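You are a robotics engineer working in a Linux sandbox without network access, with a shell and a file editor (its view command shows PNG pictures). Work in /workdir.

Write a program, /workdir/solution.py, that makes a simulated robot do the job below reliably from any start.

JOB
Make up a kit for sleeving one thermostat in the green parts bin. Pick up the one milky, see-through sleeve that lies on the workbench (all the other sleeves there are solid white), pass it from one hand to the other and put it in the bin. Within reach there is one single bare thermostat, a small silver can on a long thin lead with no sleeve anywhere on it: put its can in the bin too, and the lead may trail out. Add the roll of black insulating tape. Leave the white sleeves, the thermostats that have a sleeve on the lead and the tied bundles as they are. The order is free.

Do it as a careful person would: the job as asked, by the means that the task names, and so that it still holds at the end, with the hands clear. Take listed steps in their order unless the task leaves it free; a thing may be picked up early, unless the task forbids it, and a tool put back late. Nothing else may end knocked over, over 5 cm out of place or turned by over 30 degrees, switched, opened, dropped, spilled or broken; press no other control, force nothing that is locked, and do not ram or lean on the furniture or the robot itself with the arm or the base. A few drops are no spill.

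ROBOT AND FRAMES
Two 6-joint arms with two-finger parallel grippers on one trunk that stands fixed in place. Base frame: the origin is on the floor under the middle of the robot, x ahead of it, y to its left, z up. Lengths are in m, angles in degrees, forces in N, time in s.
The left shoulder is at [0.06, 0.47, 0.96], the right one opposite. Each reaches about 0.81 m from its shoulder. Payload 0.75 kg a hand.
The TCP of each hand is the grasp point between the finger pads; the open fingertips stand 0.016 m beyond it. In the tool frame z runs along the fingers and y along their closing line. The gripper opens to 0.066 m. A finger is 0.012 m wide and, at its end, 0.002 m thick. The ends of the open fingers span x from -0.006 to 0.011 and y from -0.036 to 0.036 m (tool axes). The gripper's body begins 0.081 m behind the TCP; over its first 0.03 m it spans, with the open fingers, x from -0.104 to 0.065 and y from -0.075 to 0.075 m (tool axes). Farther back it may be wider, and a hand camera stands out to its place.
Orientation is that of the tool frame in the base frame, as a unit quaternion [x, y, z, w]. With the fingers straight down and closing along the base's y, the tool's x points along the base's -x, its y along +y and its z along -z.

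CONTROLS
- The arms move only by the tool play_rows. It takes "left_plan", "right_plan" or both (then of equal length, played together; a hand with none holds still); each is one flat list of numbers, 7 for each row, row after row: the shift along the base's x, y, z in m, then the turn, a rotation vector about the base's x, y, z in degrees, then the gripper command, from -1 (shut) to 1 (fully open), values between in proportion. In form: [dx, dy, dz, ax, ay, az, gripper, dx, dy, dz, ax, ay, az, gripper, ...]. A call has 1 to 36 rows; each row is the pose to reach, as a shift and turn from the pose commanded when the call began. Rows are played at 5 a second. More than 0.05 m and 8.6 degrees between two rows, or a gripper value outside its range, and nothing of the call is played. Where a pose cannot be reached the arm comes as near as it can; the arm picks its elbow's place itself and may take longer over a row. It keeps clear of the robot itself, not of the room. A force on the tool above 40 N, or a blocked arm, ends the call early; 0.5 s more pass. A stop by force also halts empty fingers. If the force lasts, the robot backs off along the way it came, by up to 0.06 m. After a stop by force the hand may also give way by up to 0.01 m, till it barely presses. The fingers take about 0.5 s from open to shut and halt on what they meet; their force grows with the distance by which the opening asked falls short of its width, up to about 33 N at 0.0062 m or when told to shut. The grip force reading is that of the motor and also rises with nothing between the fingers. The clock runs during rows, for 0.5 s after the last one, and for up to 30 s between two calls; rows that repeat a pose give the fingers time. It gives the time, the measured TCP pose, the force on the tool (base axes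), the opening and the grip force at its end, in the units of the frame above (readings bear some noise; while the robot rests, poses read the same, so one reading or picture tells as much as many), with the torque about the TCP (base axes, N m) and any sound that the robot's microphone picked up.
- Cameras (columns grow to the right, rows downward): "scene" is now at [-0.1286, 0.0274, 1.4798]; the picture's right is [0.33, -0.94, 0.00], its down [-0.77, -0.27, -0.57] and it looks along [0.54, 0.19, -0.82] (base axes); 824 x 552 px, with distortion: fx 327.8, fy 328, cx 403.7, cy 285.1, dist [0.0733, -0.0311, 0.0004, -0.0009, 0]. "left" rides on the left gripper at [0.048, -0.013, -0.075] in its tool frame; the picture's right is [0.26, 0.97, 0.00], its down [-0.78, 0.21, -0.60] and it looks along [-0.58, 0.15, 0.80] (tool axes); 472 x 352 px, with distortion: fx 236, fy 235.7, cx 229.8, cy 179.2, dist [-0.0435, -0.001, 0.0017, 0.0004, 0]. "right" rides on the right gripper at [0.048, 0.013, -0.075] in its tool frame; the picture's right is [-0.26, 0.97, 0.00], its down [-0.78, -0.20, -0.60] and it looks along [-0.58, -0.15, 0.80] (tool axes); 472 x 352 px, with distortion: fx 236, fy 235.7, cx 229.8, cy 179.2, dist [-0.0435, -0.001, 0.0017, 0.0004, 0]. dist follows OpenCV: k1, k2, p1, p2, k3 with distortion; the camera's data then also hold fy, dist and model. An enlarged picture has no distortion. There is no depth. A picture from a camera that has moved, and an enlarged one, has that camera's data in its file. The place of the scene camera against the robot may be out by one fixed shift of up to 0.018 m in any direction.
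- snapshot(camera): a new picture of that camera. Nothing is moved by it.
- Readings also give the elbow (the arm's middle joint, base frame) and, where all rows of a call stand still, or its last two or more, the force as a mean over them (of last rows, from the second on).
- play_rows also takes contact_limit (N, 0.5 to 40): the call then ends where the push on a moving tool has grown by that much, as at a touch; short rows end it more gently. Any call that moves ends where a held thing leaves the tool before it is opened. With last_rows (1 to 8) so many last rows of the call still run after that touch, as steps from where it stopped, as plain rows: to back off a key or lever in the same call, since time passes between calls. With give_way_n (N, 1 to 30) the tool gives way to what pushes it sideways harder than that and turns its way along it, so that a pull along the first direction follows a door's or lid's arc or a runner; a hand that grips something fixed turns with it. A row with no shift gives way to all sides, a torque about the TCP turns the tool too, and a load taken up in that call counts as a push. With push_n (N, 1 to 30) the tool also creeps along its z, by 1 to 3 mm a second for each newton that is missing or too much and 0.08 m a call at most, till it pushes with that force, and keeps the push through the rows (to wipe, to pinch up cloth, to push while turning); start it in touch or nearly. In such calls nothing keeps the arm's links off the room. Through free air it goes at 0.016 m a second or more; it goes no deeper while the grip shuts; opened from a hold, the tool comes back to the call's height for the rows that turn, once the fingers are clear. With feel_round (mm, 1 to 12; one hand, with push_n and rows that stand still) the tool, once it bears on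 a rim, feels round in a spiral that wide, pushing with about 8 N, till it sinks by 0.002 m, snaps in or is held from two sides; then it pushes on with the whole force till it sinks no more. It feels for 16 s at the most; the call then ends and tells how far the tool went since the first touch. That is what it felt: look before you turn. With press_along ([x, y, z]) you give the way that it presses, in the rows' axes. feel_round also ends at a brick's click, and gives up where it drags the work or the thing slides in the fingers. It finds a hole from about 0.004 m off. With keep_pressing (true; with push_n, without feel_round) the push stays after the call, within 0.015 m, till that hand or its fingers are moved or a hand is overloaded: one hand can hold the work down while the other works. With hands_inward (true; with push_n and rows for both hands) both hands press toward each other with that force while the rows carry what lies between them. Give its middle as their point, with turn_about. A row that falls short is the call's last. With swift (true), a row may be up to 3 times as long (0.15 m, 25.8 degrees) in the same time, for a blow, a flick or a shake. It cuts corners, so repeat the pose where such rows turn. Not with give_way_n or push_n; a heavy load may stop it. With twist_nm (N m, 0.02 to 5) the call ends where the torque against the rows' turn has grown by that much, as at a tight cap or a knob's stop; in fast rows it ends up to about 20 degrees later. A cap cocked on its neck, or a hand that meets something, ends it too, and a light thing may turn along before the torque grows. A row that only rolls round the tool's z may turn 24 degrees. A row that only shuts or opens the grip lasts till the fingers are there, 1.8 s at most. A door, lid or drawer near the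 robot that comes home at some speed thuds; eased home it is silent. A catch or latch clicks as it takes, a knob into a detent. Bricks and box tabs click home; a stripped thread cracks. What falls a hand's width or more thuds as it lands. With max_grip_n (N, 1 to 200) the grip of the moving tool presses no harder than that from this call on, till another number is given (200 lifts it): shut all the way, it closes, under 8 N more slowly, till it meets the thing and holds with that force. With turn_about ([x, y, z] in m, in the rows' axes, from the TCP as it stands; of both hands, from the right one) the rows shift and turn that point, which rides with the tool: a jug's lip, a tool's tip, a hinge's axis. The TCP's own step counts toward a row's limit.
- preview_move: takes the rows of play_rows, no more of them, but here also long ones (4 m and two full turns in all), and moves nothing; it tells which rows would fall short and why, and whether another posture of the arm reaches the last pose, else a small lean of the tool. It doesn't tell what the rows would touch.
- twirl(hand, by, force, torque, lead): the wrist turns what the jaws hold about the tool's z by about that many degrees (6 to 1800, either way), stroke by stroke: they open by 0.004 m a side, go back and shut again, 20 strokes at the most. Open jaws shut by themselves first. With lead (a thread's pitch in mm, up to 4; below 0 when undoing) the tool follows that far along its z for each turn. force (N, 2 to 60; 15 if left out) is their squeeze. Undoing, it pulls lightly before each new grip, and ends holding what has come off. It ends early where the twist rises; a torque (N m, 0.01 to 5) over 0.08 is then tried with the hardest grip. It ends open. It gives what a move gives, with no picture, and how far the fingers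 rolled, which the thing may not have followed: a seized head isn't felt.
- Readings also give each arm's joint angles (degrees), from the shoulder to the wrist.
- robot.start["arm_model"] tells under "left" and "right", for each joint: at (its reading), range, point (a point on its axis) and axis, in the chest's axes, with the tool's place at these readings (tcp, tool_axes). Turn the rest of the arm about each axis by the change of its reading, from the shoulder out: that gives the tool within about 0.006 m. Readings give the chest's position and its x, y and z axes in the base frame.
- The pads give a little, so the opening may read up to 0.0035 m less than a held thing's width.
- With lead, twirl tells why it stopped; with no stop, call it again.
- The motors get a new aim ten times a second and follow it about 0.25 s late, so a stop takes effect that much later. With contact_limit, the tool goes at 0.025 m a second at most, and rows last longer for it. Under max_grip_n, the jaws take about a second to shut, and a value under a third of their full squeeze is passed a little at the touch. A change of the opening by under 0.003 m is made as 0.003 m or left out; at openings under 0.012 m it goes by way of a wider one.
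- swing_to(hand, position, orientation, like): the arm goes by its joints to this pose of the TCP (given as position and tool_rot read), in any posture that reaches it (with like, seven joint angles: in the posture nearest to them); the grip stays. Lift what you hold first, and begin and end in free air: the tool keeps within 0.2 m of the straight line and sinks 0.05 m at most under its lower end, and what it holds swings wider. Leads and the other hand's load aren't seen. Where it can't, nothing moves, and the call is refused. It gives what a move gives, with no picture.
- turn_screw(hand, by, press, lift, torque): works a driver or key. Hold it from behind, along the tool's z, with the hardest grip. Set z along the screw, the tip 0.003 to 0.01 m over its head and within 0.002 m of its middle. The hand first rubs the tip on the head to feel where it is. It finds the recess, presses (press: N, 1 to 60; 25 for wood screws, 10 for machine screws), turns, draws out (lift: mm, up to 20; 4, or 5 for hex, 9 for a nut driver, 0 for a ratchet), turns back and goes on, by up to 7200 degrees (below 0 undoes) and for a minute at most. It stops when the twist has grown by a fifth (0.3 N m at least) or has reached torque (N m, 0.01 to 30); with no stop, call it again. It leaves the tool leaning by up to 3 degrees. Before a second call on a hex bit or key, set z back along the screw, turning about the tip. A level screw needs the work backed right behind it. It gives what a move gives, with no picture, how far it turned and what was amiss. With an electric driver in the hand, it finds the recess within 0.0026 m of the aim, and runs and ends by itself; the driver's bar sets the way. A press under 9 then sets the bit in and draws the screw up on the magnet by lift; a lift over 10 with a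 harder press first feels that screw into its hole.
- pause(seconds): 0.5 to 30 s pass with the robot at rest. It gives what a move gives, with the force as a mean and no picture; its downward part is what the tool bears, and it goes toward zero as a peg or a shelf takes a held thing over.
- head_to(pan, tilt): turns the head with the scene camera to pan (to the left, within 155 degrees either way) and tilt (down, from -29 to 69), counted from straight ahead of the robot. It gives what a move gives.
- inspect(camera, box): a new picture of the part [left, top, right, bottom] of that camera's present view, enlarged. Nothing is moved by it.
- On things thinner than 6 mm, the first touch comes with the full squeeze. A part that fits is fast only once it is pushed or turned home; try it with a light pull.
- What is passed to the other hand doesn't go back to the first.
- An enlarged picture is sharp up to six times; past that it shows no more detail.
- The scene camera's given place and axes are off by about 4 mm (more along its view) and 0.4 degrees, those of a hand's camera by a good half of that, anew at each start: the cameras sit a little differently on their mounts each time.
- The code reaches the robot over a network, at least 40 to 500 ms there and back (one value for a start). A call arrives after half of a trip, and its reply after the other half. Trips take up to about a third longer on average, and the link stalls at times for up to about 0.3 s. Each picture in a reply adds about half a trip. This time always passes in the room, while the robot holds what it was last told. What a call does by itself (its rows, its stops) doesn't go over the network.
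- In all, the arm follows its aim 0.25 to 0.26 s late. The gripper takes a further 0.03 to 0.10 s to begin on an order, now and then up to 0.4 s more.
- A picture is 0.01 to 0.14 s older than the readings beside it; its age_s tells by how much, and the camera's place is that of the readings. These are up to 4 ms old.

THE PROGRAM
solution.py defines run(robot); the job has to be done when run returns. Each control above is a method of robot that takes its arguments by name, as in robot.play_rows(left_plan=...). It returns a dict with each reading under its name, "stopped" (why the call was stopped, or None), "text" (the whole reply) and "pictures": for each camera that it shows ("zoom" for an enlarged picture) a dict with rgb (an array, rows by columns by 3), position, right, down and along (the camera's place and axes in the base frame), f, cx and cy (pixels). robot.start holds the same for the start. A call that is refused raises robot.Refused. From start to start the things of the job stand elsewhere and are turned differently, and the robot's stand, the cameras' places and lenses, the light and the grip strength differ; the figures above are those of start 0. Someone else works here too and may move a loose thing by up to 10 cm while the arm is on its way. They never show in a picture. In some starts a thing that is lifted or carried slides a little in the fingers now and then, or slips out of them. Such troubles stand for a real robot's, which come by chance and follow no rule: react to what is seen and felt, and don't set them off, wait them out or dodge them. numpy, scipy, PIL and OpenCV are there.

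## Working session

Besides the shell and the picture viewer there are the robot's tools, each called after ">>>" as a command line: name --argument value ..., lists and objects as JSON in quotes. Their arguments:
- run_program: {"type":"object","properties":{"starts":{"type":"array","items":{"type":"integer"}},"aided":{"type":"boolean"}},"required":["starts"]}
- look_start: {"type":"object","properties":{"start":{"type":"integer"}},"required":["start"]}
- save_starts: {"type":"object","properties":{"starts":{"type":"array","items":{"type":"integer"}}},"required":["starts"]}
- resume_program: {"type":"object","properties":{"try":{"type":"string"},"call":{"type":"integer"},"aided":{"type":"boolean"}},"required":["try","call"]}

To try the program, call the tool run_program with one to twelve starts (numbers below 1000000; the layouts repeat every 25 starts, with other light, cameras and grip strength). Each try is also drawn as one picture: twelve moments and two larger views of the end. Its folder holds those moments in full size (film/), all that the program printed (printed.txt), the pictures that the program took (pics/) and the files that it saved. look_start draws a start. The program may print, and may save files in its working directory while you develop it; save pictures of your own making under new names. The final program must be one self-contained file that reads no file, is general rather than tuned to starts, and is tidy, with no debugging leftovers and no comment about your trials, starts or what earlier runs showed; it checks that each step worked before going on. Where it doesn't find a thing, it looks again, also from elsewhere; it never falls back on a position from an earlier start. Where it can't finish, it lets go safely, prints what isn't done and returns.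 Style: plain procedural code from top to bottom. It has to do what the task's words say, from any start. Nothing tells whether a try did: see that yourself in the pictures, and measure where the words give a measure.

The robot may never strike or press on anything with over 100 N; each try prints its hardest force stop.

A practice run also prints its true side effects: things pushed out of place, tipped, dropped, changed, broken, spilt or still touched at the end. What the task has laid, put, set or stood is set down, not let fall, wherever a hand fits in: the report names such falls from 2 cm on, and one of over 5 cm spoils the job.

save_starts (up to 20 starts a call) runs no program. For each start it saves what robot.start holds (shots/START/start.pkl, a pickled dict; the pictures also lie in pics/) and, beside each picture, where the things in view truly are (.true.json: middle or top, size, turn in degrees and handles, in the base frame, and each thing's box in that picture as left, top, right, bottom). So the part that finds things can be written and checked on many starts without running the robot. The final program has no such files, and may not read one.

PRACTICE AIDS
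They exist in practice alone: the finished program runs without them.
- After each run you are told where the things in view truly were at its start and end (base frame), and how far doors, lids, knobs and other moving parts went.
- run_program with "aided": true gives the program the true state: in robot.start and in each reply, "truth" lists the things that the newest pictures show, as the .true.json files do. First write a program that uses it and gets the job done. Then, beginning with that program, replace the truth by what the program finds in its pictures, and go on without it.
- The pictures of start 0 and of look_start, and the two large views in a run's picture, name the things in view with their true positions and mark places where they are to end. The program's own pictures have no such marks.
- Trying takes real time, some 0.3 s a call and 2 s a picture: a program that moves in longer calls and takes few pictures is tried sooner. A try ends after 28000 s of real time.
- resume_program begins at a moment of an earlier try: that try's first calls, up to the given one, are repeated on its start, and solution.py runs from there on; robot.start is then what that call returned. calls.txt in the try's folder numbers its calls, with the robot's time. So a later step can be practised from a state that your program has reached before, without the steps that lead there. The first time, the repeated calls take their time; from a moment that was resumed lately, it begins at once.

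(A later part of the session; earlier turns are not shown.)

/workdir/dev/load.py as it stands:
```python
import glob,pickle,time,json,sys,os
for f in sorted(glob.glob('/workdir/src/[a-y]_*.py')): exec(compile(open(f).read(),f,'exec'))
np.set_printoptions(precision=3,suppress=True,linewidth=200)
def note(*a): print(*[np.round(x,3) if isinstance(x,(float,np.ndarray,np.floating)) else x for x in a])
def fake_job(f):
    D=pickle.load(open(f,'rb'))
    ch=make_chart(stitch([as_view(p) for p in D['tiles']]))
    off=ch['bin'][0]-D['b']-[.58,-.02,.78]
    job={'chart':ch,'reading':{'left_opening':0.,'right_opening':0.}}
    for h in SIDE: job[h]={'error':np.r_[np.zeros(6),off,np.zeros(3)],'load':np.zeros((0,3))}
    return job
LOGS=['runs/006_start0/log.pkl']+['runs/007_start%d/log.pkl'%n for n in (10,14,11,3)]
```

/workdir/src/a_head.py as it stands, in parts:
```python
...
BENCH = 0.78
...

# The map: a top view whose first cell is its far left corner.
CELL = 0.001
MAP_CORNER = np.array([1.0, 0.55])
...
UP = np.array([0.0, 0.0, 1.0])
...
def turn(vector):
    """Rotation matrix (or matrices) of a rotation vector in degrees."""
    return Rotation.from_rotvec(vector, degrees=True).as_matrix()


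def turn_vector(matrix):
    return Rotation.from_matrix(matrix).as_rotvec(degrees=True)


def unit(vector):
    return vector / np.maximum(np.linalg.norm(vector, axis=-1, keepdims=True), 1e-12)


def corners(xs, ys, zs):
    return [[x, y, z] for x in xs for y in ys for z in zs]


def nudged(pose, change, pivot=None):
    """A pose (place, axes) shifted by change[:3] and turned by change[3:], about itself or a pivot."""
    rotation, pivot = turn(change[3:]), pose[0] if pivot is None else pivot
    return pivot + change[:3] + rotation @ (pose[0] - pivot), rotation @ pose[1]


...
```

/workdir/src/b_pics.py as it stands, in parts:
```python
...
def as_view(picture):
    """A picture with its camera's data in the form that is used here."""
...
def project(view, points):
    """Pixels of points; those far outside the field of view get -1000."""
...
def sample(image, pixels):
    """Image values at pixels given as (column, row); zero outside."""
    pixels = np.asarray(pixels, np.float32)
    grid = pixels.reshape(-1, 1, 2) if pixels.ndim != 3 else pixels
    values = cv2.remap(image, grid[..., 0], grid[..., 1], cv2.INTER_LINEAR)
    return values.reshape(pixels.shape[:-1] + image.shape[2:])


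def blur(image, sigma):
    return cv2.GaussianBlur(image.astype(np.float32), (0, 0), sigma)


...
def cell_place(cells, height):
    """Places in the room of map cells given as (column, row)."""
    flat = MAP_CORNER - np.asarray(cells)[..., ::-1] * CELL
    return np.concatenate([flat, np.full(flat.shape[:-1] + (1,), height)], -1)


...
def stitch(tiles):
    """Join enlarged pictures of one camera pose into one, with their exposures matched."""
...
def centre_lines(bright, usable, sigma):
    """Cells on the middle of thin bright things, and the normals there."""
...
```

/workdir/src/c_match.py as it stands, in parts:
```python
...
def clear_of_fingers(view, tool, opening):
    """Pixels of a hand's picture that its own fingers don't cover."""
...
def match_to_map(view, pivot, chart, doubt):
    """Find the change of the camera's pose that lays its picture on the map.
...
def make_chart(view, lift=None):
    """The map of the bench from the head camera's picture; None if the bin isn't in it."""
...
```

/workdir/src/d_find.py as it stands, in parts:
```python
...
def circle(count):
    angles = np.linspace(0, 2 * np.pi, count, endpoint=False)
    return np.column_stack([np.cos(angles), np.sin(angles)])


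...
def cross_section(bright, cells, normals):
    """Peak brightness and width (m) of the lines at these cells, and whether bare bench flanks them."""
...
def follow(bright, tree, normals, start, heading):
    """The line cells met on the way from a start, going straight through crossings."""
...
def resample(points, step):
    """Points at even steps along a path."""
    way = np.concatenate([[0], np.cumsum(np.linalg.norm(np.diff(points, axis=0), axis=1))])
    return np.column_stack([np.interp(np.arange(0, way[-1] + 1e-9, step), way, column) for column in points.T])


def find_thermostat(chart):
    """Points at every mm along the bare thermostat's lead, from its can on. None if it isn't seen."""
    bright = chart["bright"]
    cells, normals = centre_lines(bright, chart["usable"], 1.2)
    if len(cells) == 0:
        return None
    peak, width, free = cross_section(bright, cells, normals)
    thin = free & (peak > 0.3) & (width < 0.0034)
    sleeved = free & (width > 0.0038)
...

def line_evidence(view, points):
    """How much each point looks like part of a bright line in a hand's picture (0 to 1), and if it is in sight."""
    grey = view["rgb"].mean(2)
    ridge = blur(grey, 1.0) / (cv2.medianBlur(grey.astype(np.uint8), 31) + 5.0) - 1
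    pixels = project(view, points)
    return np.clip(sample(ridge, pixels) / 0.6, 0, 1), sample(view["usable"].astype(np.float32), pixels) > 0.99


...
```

```bash
cd /workdir; python3 - <<'E'
s=open('src/d_find.py').read()
a=s.index("def find_thermostat");b=s.index("def line_evidence")
s=s[:a]+'''def fit_can(view, middle, heading, leeway):
    """Fit the can's box to a picture's edges, near a middle and a level heading of its lead.

    Returns the share of the box's edges that show, its middle, and its axes (lead, across, up).
    """
    shade = np.log(blur(view["rgb"].mean(2), 0.9) + 10)
    slopes = np.dstack(np.gradient(shade)[::-1])
    signs = np.array([(a, b) for a in (-1, 1) for b in (-1, 1)])
    best = 0.0, None, None
    for size in (CAN_SIZE, CAN_SIZE[[0, 2, 1]]):
        for spread, swings in ((leeway, np.arange(-24, 25, 8)), (0.002, np.arange(-6, 7, 2))):
            if spread == leeway:
                centre, axes = np.array([*middle[:2], BENCH + size[2] / 2]), np.column_stack([heading, np.cross(UP, heading), UP])
            steps = np.linspace(-spread, spread, 2 * int(spread / 0.0012) + 3)
            centres = centre + np.array(corners(steps, steps, [0]))
            results = []
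            for turned in turn(np.outer(swings, UP)) @ axes:
                eye = (view["place"] - centre) @ turned
                ends = []
                for along in range(3):
                    others = [axis for axis in range(3) if axis != along]
                    for sign in signs[np.any(signs * eye[others] > size[others] / 2, 1)]:
                        ends.append(np.insert(np.tile(sign, (5, 1)).astype(float), along, np.linspace(-0.7, 0.7, 5), 1))
                pixels = project(view, centres[:, None, None] + (np.array(ends) * size / 2) @ turned.T)
                tangents = unit(pixels[:, :, -1:] - pixels[:, :, :1])
                slope = sample(slopes, pixels.reshape(len(centres), -1, 2)).reshape(pixels.shape)
                across = np.abs(slope[..., 0] * tangents[..., 1] - slope[..., 1] * tangents[..., 0])
                strength = np.maximum(across - np.abs(np.sum(slope * tangents, -1)), 0)
                shares = np.mean(strength / (strength + 0.025), (1, 2))
                results.append((shares.max(), centres[shares.argmax()], turned))
            share, centre, axes = max(results, key=lambda result: result[0])
        if share > best[0]:
            best = share, centre, axes, size
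    return best


def find_thermostat(chart):
    """The bare thermostat's can (middle, axes, size) and the first part of its lead; None if it isn't seen."""
    bright, view = chart["bright"], chart["view"]
    cells, normals = centre_lines(bright, chart["usable"], 1.2)
    if len(cells) == 0:
        return None
    peak, width, free = cross_section(bright, cells, normals)
    thin = free & (peak > 0.3) & (width < 0.0034)
    sleeved = free & (width > 0.0038)
    tree = cKDTree(cells)
    smooth = blur(bright, 0.8)
    marked = ((np.hypot(*np.gradient(smooth)) > 0.04) | (np.abs(smooth) > 0.15)).astype(np.float32)
    block = np.array(corners(range(8, 20, 2), (-8, -6, 6, 8), [0]), float)[:, :2]
    best, best_score, visited = None, 0.0, np.zeros(len(cells), bool)
    for seed in np.flatnonzero(thin):
        if visited[seed]:
            continue
        tangent = normals[seed, ::-1] * [1, -1]
        chain = np.concatenate([follow(bright, tree, normals, seed, -tangent)[::-1],
                                follow(bright, tree, normals, seed, tangent)[1:]])
        visited[np.concatenate(tree.query_ball_point(cells[chain], 2.5)).astype(int)] = True
        for ends in (chain[thin[chain]], chain[thin[chain]][::-1]):
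            if len(ends) < 8 or np.linalg.norm(cells[ends[0]] - cells[ends[4]]) > 30:
                continue
            outward = unit(cells[ends[0]] - cells[ends[4]])
            ahead = sample(marked, cells[ends[0]] + block @ [outward, [outward[1], -outward[0]]]).mean()
            around = sample(marked, cells[ends[0]] + 12 * outward + 30 * circle(40)).mean()
            if ahead < 0.5 or around > 0.45:
                continue
            path = follow(bright, tree, normals, ends[0], -outward)
            lead = cell_place(resample(cells[path], 1.0), BENCH)
            covered = np.convolve(sleeved[path], np.ones(10)).max() >= 8
            if covered or len(lead) < 120 or thin[path].mean() < 0.5:
                continue
            heading = unit(lead[15] - lead[0])
            start = lead[0] + (view["place"] - lead[0]) * CAN_SIZE[2] / 2 / (view["place"][2] - BENCH)
            share, *can = fit_can(view, start - 0.01 * heading, heading, 0.012)
            score = min(len(lead), 250) * thin[path].mean() * (share - around / 2)
            note(lead[0], 'ahead %.2f around %.2f' % (ahead, around), len(lead), 'thin %.2f share %.2f score %.0f' % (thin[path].mean(), share, score))  # DEV
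            if share > 0.4 and score > best_score:
                best, best_score = (*can, lead), score
    return best


'''+s[b:]
open('src/d_find.py','w').write(s)
s=open('src/a_head.py').read()
s=s.replace('''
# The map:''','''CAN_SIZE = np.array([0.009, 0.03, 0.018])

# The map:''',1)
open('src/a_head.py','w').write(s)
E
cat > dev/t5.py <<'E'
exec(open('dev/load.py').read())
for f in sorted(glob.glob('runs/00[67]*/log.pkl')):
    D=pickle.load(open(f,'rb'))
    ch=make_chart(stitch([as_view(p) for p in D['tiles']]))
    off=ch['bin'][0]-D['b']-[.58,-.02,.78]
    t1=time.time();l=find_thermostat(ch)
    print(f[5:16],None if l is None else ((l[0]-off-D['b']-[.617,.164,.789])*1000,turn_vector(l[1])[2],l[2]),'%.1f'%(time.time()-t1))
    for i in (1,2,3,4):
        h,r,pic=D['hand'][i]
        v=as_view(pic);tool=(np.array(r[h+'_position']),Rotation.from_quat(r[h+'_tool_rot']).as_matrix())
        v['usable']=clear_of_fingers(v,tool,r[h+'_opening'])
        c,_,_,rim=match_to_map(v,tool[0],ch,np.diag(np.array([.012,.012,.008,2.5,2,2.5])**2))
        v['place'],v['axes']=nudged((v['place'],v['axes']),c,tool[0])
        a=fit_can(v,l[0],l[1][:,0],.004);b=fit_can(v,l[0]+[-.03,-.03,0],l[1][:,0],.004)
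        print('      ',i,'%.2f'%a[0],np.round((a[1]-l[0])*1000,1),'%.0f'%turn_vector(a[2])[2],'vis',sample(v['usable'].astype('f4'),project(v,l[0][None])),'empty %.2f'%b[0])
E
python3 dev/t5.py
```

```text
[0.587 0.253 0.78 ] ahead 0.50 around 0.41 315 thin 0.80 share 0.48 score 55
[0.587 0.253 0.78 ] ahead 0.50 around 0.41 315 thin 0.80 share 0.48 score 55
[0.587 0.253 0.78 ] ahead 0.50 around 0.41 315 thin 0.80 share 0.48 score 55
[0.587 0.253 0.78 ] ahead 0.50 around 0.41 315 thin 0.80 share 0.48 score 55
[0.587 0.253 0.78 ] ahead 0.50 around 0.41 315 thin 0.80 share 0.48 score 55
[0.587 0.253 0.78 ] ahead 0.50 around 0.41 315 thin 0.80 share 0.48 score 55
[0.636 0.177 0.78 ] ahead 1.00 around 0.05 285 thin 0.89 share 0.77 score 166
[0.567 0.304 0.78 ] ahead 0.50 around 0.39 367 thin 0.63 share 0.48 score 46
[0.567 0.304 0.78 ] ahead 0.58 around 0.38 367 thin 0.63 share 0.48 score 47
[0.554 0.321 0.78 ] ahead 0.50 around 0.40 384 thin 0.66 share 0.30 score 16
006_start0/ (array([-1.347,  1.091,  0.   ]), np.float64(-12.278719105503843), array([0.009, 0.03 , 0.018])) 1.7
       1 0.55 [ 0. -1.  0.] -14 vis [1.] empty 0.18
       2 0.60 [2. 0. 0.] -14 vis [1.] empty 0.09
       3 0.68 [2. 0. 0.] -14 vis [1.] empty 0.04
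       4 0.59 [0. 1. 0.] -16 vis [1.] empty 0.24
[ 0.977 -0.328  0.78 ] ahead 1.00 around 0.32 174 thin 0.62 share 0.61 score 48
[ 0.971 -0.317  0.78 ] ahead 1.00 around 0.38 183 thin 0.66 share 0.58 score 47
[ 0.976 -0.328  0.78 ] ahead 1.00 around 0.31 173 thin 0.62 share 0.63 score 50
[ 0.976 -0.328  0.78 ] ahead 1.00 around 0.31 173 thin 0.62 share 0.63 score 50
[ 0.976 -0.328  0.78 ] ahead 1.00 around 0.31 173 thin 0.62 share 0.63 score 50
[ 0.976 -0.328  0.78 ] ahead 1.00 around 0.31 173 thin 0.62 share 0.63 score 50
[ 0.976 -0.328  0.78 ] ahead 1.00 around 0.31 173 thin 0.62 share 0.63 score 50
[ 0.976 -0.328  0.78 ] ahead 1.00 around 0.31 173 thin 0.62 share 0.63 score 50
[0.629 0.217 0.78 ] ahead 1.00 around 0.06 282 thin 0.88 share 0.74 score 157
007_start10 (array([-2.615,  0.829,  0.   ]), np.float64(-13.414592750774627), array([0.009, 0.03 , 0.018])) 1.6
       1 0.59 [-1.  1.  0.] -13 vis [1.] empty 0.19
       2 0.63 [1. 1. 0.] -13 vis [1.] empty 0.09
       3 0.72 [2. 0. 0.] -15 vis [1.] empty 0.06
       4 0.56 [-1.  2.  0.] -15 vis [1.] empty 0.18
[0.649 0.072 0.78 ] ahead 1.00 around 0.03 279 thin 0.91 share 0.66 score 146
007_start11 (array([-2.731,  1.23 ,  0.   ]), np.float64(-10.763593244522314), array([0.009, 0.03 , 0.018])) 0.9
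       1 0.55 [0. 0. 0.] -11 vis [1.] empty 0.19
       2 0.60 [2. 0. 0.] -15 vis [1.] empty 0.14
       3 0.68 [2. 0. 0.] -15 vis [1.] empty 0.05
       4 0.56 [0. 1. 0.] -17 vis [1.] empty 0.28
[0.633 0.102 0.78 ] ahead 1.00 around 0.03 281 thin 0.87 share 0.68 score 144
[0.564 0.231 0.78 ] ahead 0.60 around 0.37 374 thin 0.67 share 0.57 score 65
[0.55  0.248 0.78 ] ahead 0.50 around 0.38 393 thin 0.68 share 0.35 score 27
007_start14 (array([-0.158,  1.264,  0.   ]), np.float64(-15.882836771360946), array([0.009, 0.03 , 0.018])) 1.0
       1 0.57 [ 1. -1.  0.] -14 vis [1.] empty 0.18
       2 0.65 [0. 0. 0.] -16 vis [1.] empty 0.08
       3 0.67 [0. 1. 0.] -14 vis [1.] empty 0.03
       4 0.67 [0. 1. 0.] -16 vis [1.] empty 0.18
[0.651 0.163 0.78 ] ahead 1.00 around 0.05 281 thin 0.88 share 0.72 score 152
[0.595 0.291 0.78 ] ahead 0.65 around 0.38 360 thin 0.66 share 0.46 score 45
007_start15 (array([-3.402,  0.726,  0.   ]), np.float64(-13.83314864912547), array([0.009, 0.03 , 0.018])) 1.0
       1 0.54 [1. 1. 0.] -6 vis [1.] empty 0.23
       2 0.66 [-2.  1.  0.] -14 vis [1.] empty 0.13
       3 0.53 [-3.  2.  0.] -16 vis [1.] empty 0.06
       4 0.61 [0. 1. 0.] -18 vis [1.] empty 0.23
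[0.638 0.271 0.78 ] ahead 0.66 around 0.34 360 thin 0.74 share 0.49 score 60
[0.638 0.271 0.78 ] ahead 0.66 around 0.34 360 thin 0.74 share 0.49 score 60
[0.695 0.143 0.78 ] ahead 1.00 around 0.03 279 thin 0.87 share 0.68 score 144
[0.638 0.271 0.78 ] ahead 0.66 around 0.34 360 thin 0.74 share 0.49 score 60
007_start3/ (array([-1.745, -0.009,  0.   ]), np.float64(-12.91853706725101), array([0.009, 0.03 , 0.018])) 1.0
       1 0.58 [-1. -2.  0.] -17 vis [1.] empty 0.20
       2 0.63 [-1.  1.  0.] -15 vis [1.] empty 0.10
       3 0.56 [0. 1. 0.] -15 vis [1.] empty 0.02
       4 0.54 [-2.  2.  0.] -15 vis [1.] empty 0.19
[0.586 0.246 0.78 ] ahead 0.50 around 0.39 362 thin 0.90 share 0.49 score 66
[0.586 0.246 0.78 ] ahead 0.50 around 0.39 362 thin 0.90 share 0.49 score 66
[0.586 0.246 0.78 ] ahead 0.50 around 0.39 362 thin 0.90 share 0.49 score 66
[0.586 0.246 0.78 ] ahead 0.50 around 0.39 362 thin 0.90 share 0.49 score 66
[0.586 0.246 0.78 ] ahead 0.50 around 0.39 362 thin 0.90 share 0.49 score 66
[0.586 0.246 0.78 ] ahead 0.50 around 0.39 362 thin 0.90 share 0.49 score 66
[0.636 0.17  0.78 ] ahead 1.00 around 0.09 279 thin 0.89 share 0.75 score 159
[0.551 0.315 0.78 ] ahead 0.50 around 0.45 392 thin 0.75 share 0.31 score 16
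[0.551 0.315 0.78 ] ahead 0.50 around 0.45 392 thin 0.75 share 0.31 score 16
[0.566 0.297 0.78 ] ahead 0.51 around 0.41 372 thin 0.74 share 0.47 score 50
[0.345 0.423 0.78 ] ahead 0.50 around 0.16 690 thin 0.65 share 0.32 score 38
007_start4/ (array([-4.024,  1.597,  0.   ]), np.float64(-11.978236455007908), array([0.009, 0.03 , 0.018])) 1.8
       1 0.54 [-2. -4.  0.] 4 vis [1.] empty 0.19
       2 0.58 [1. 0. 0.] -14 vis [1.] empty 0.10
       3 0.59 [2. 0. 0.] -14 vis [1.] empty 0.02
       4 0.53 [0. 1. 0.] -26 vis [1.] empty 0.25
```

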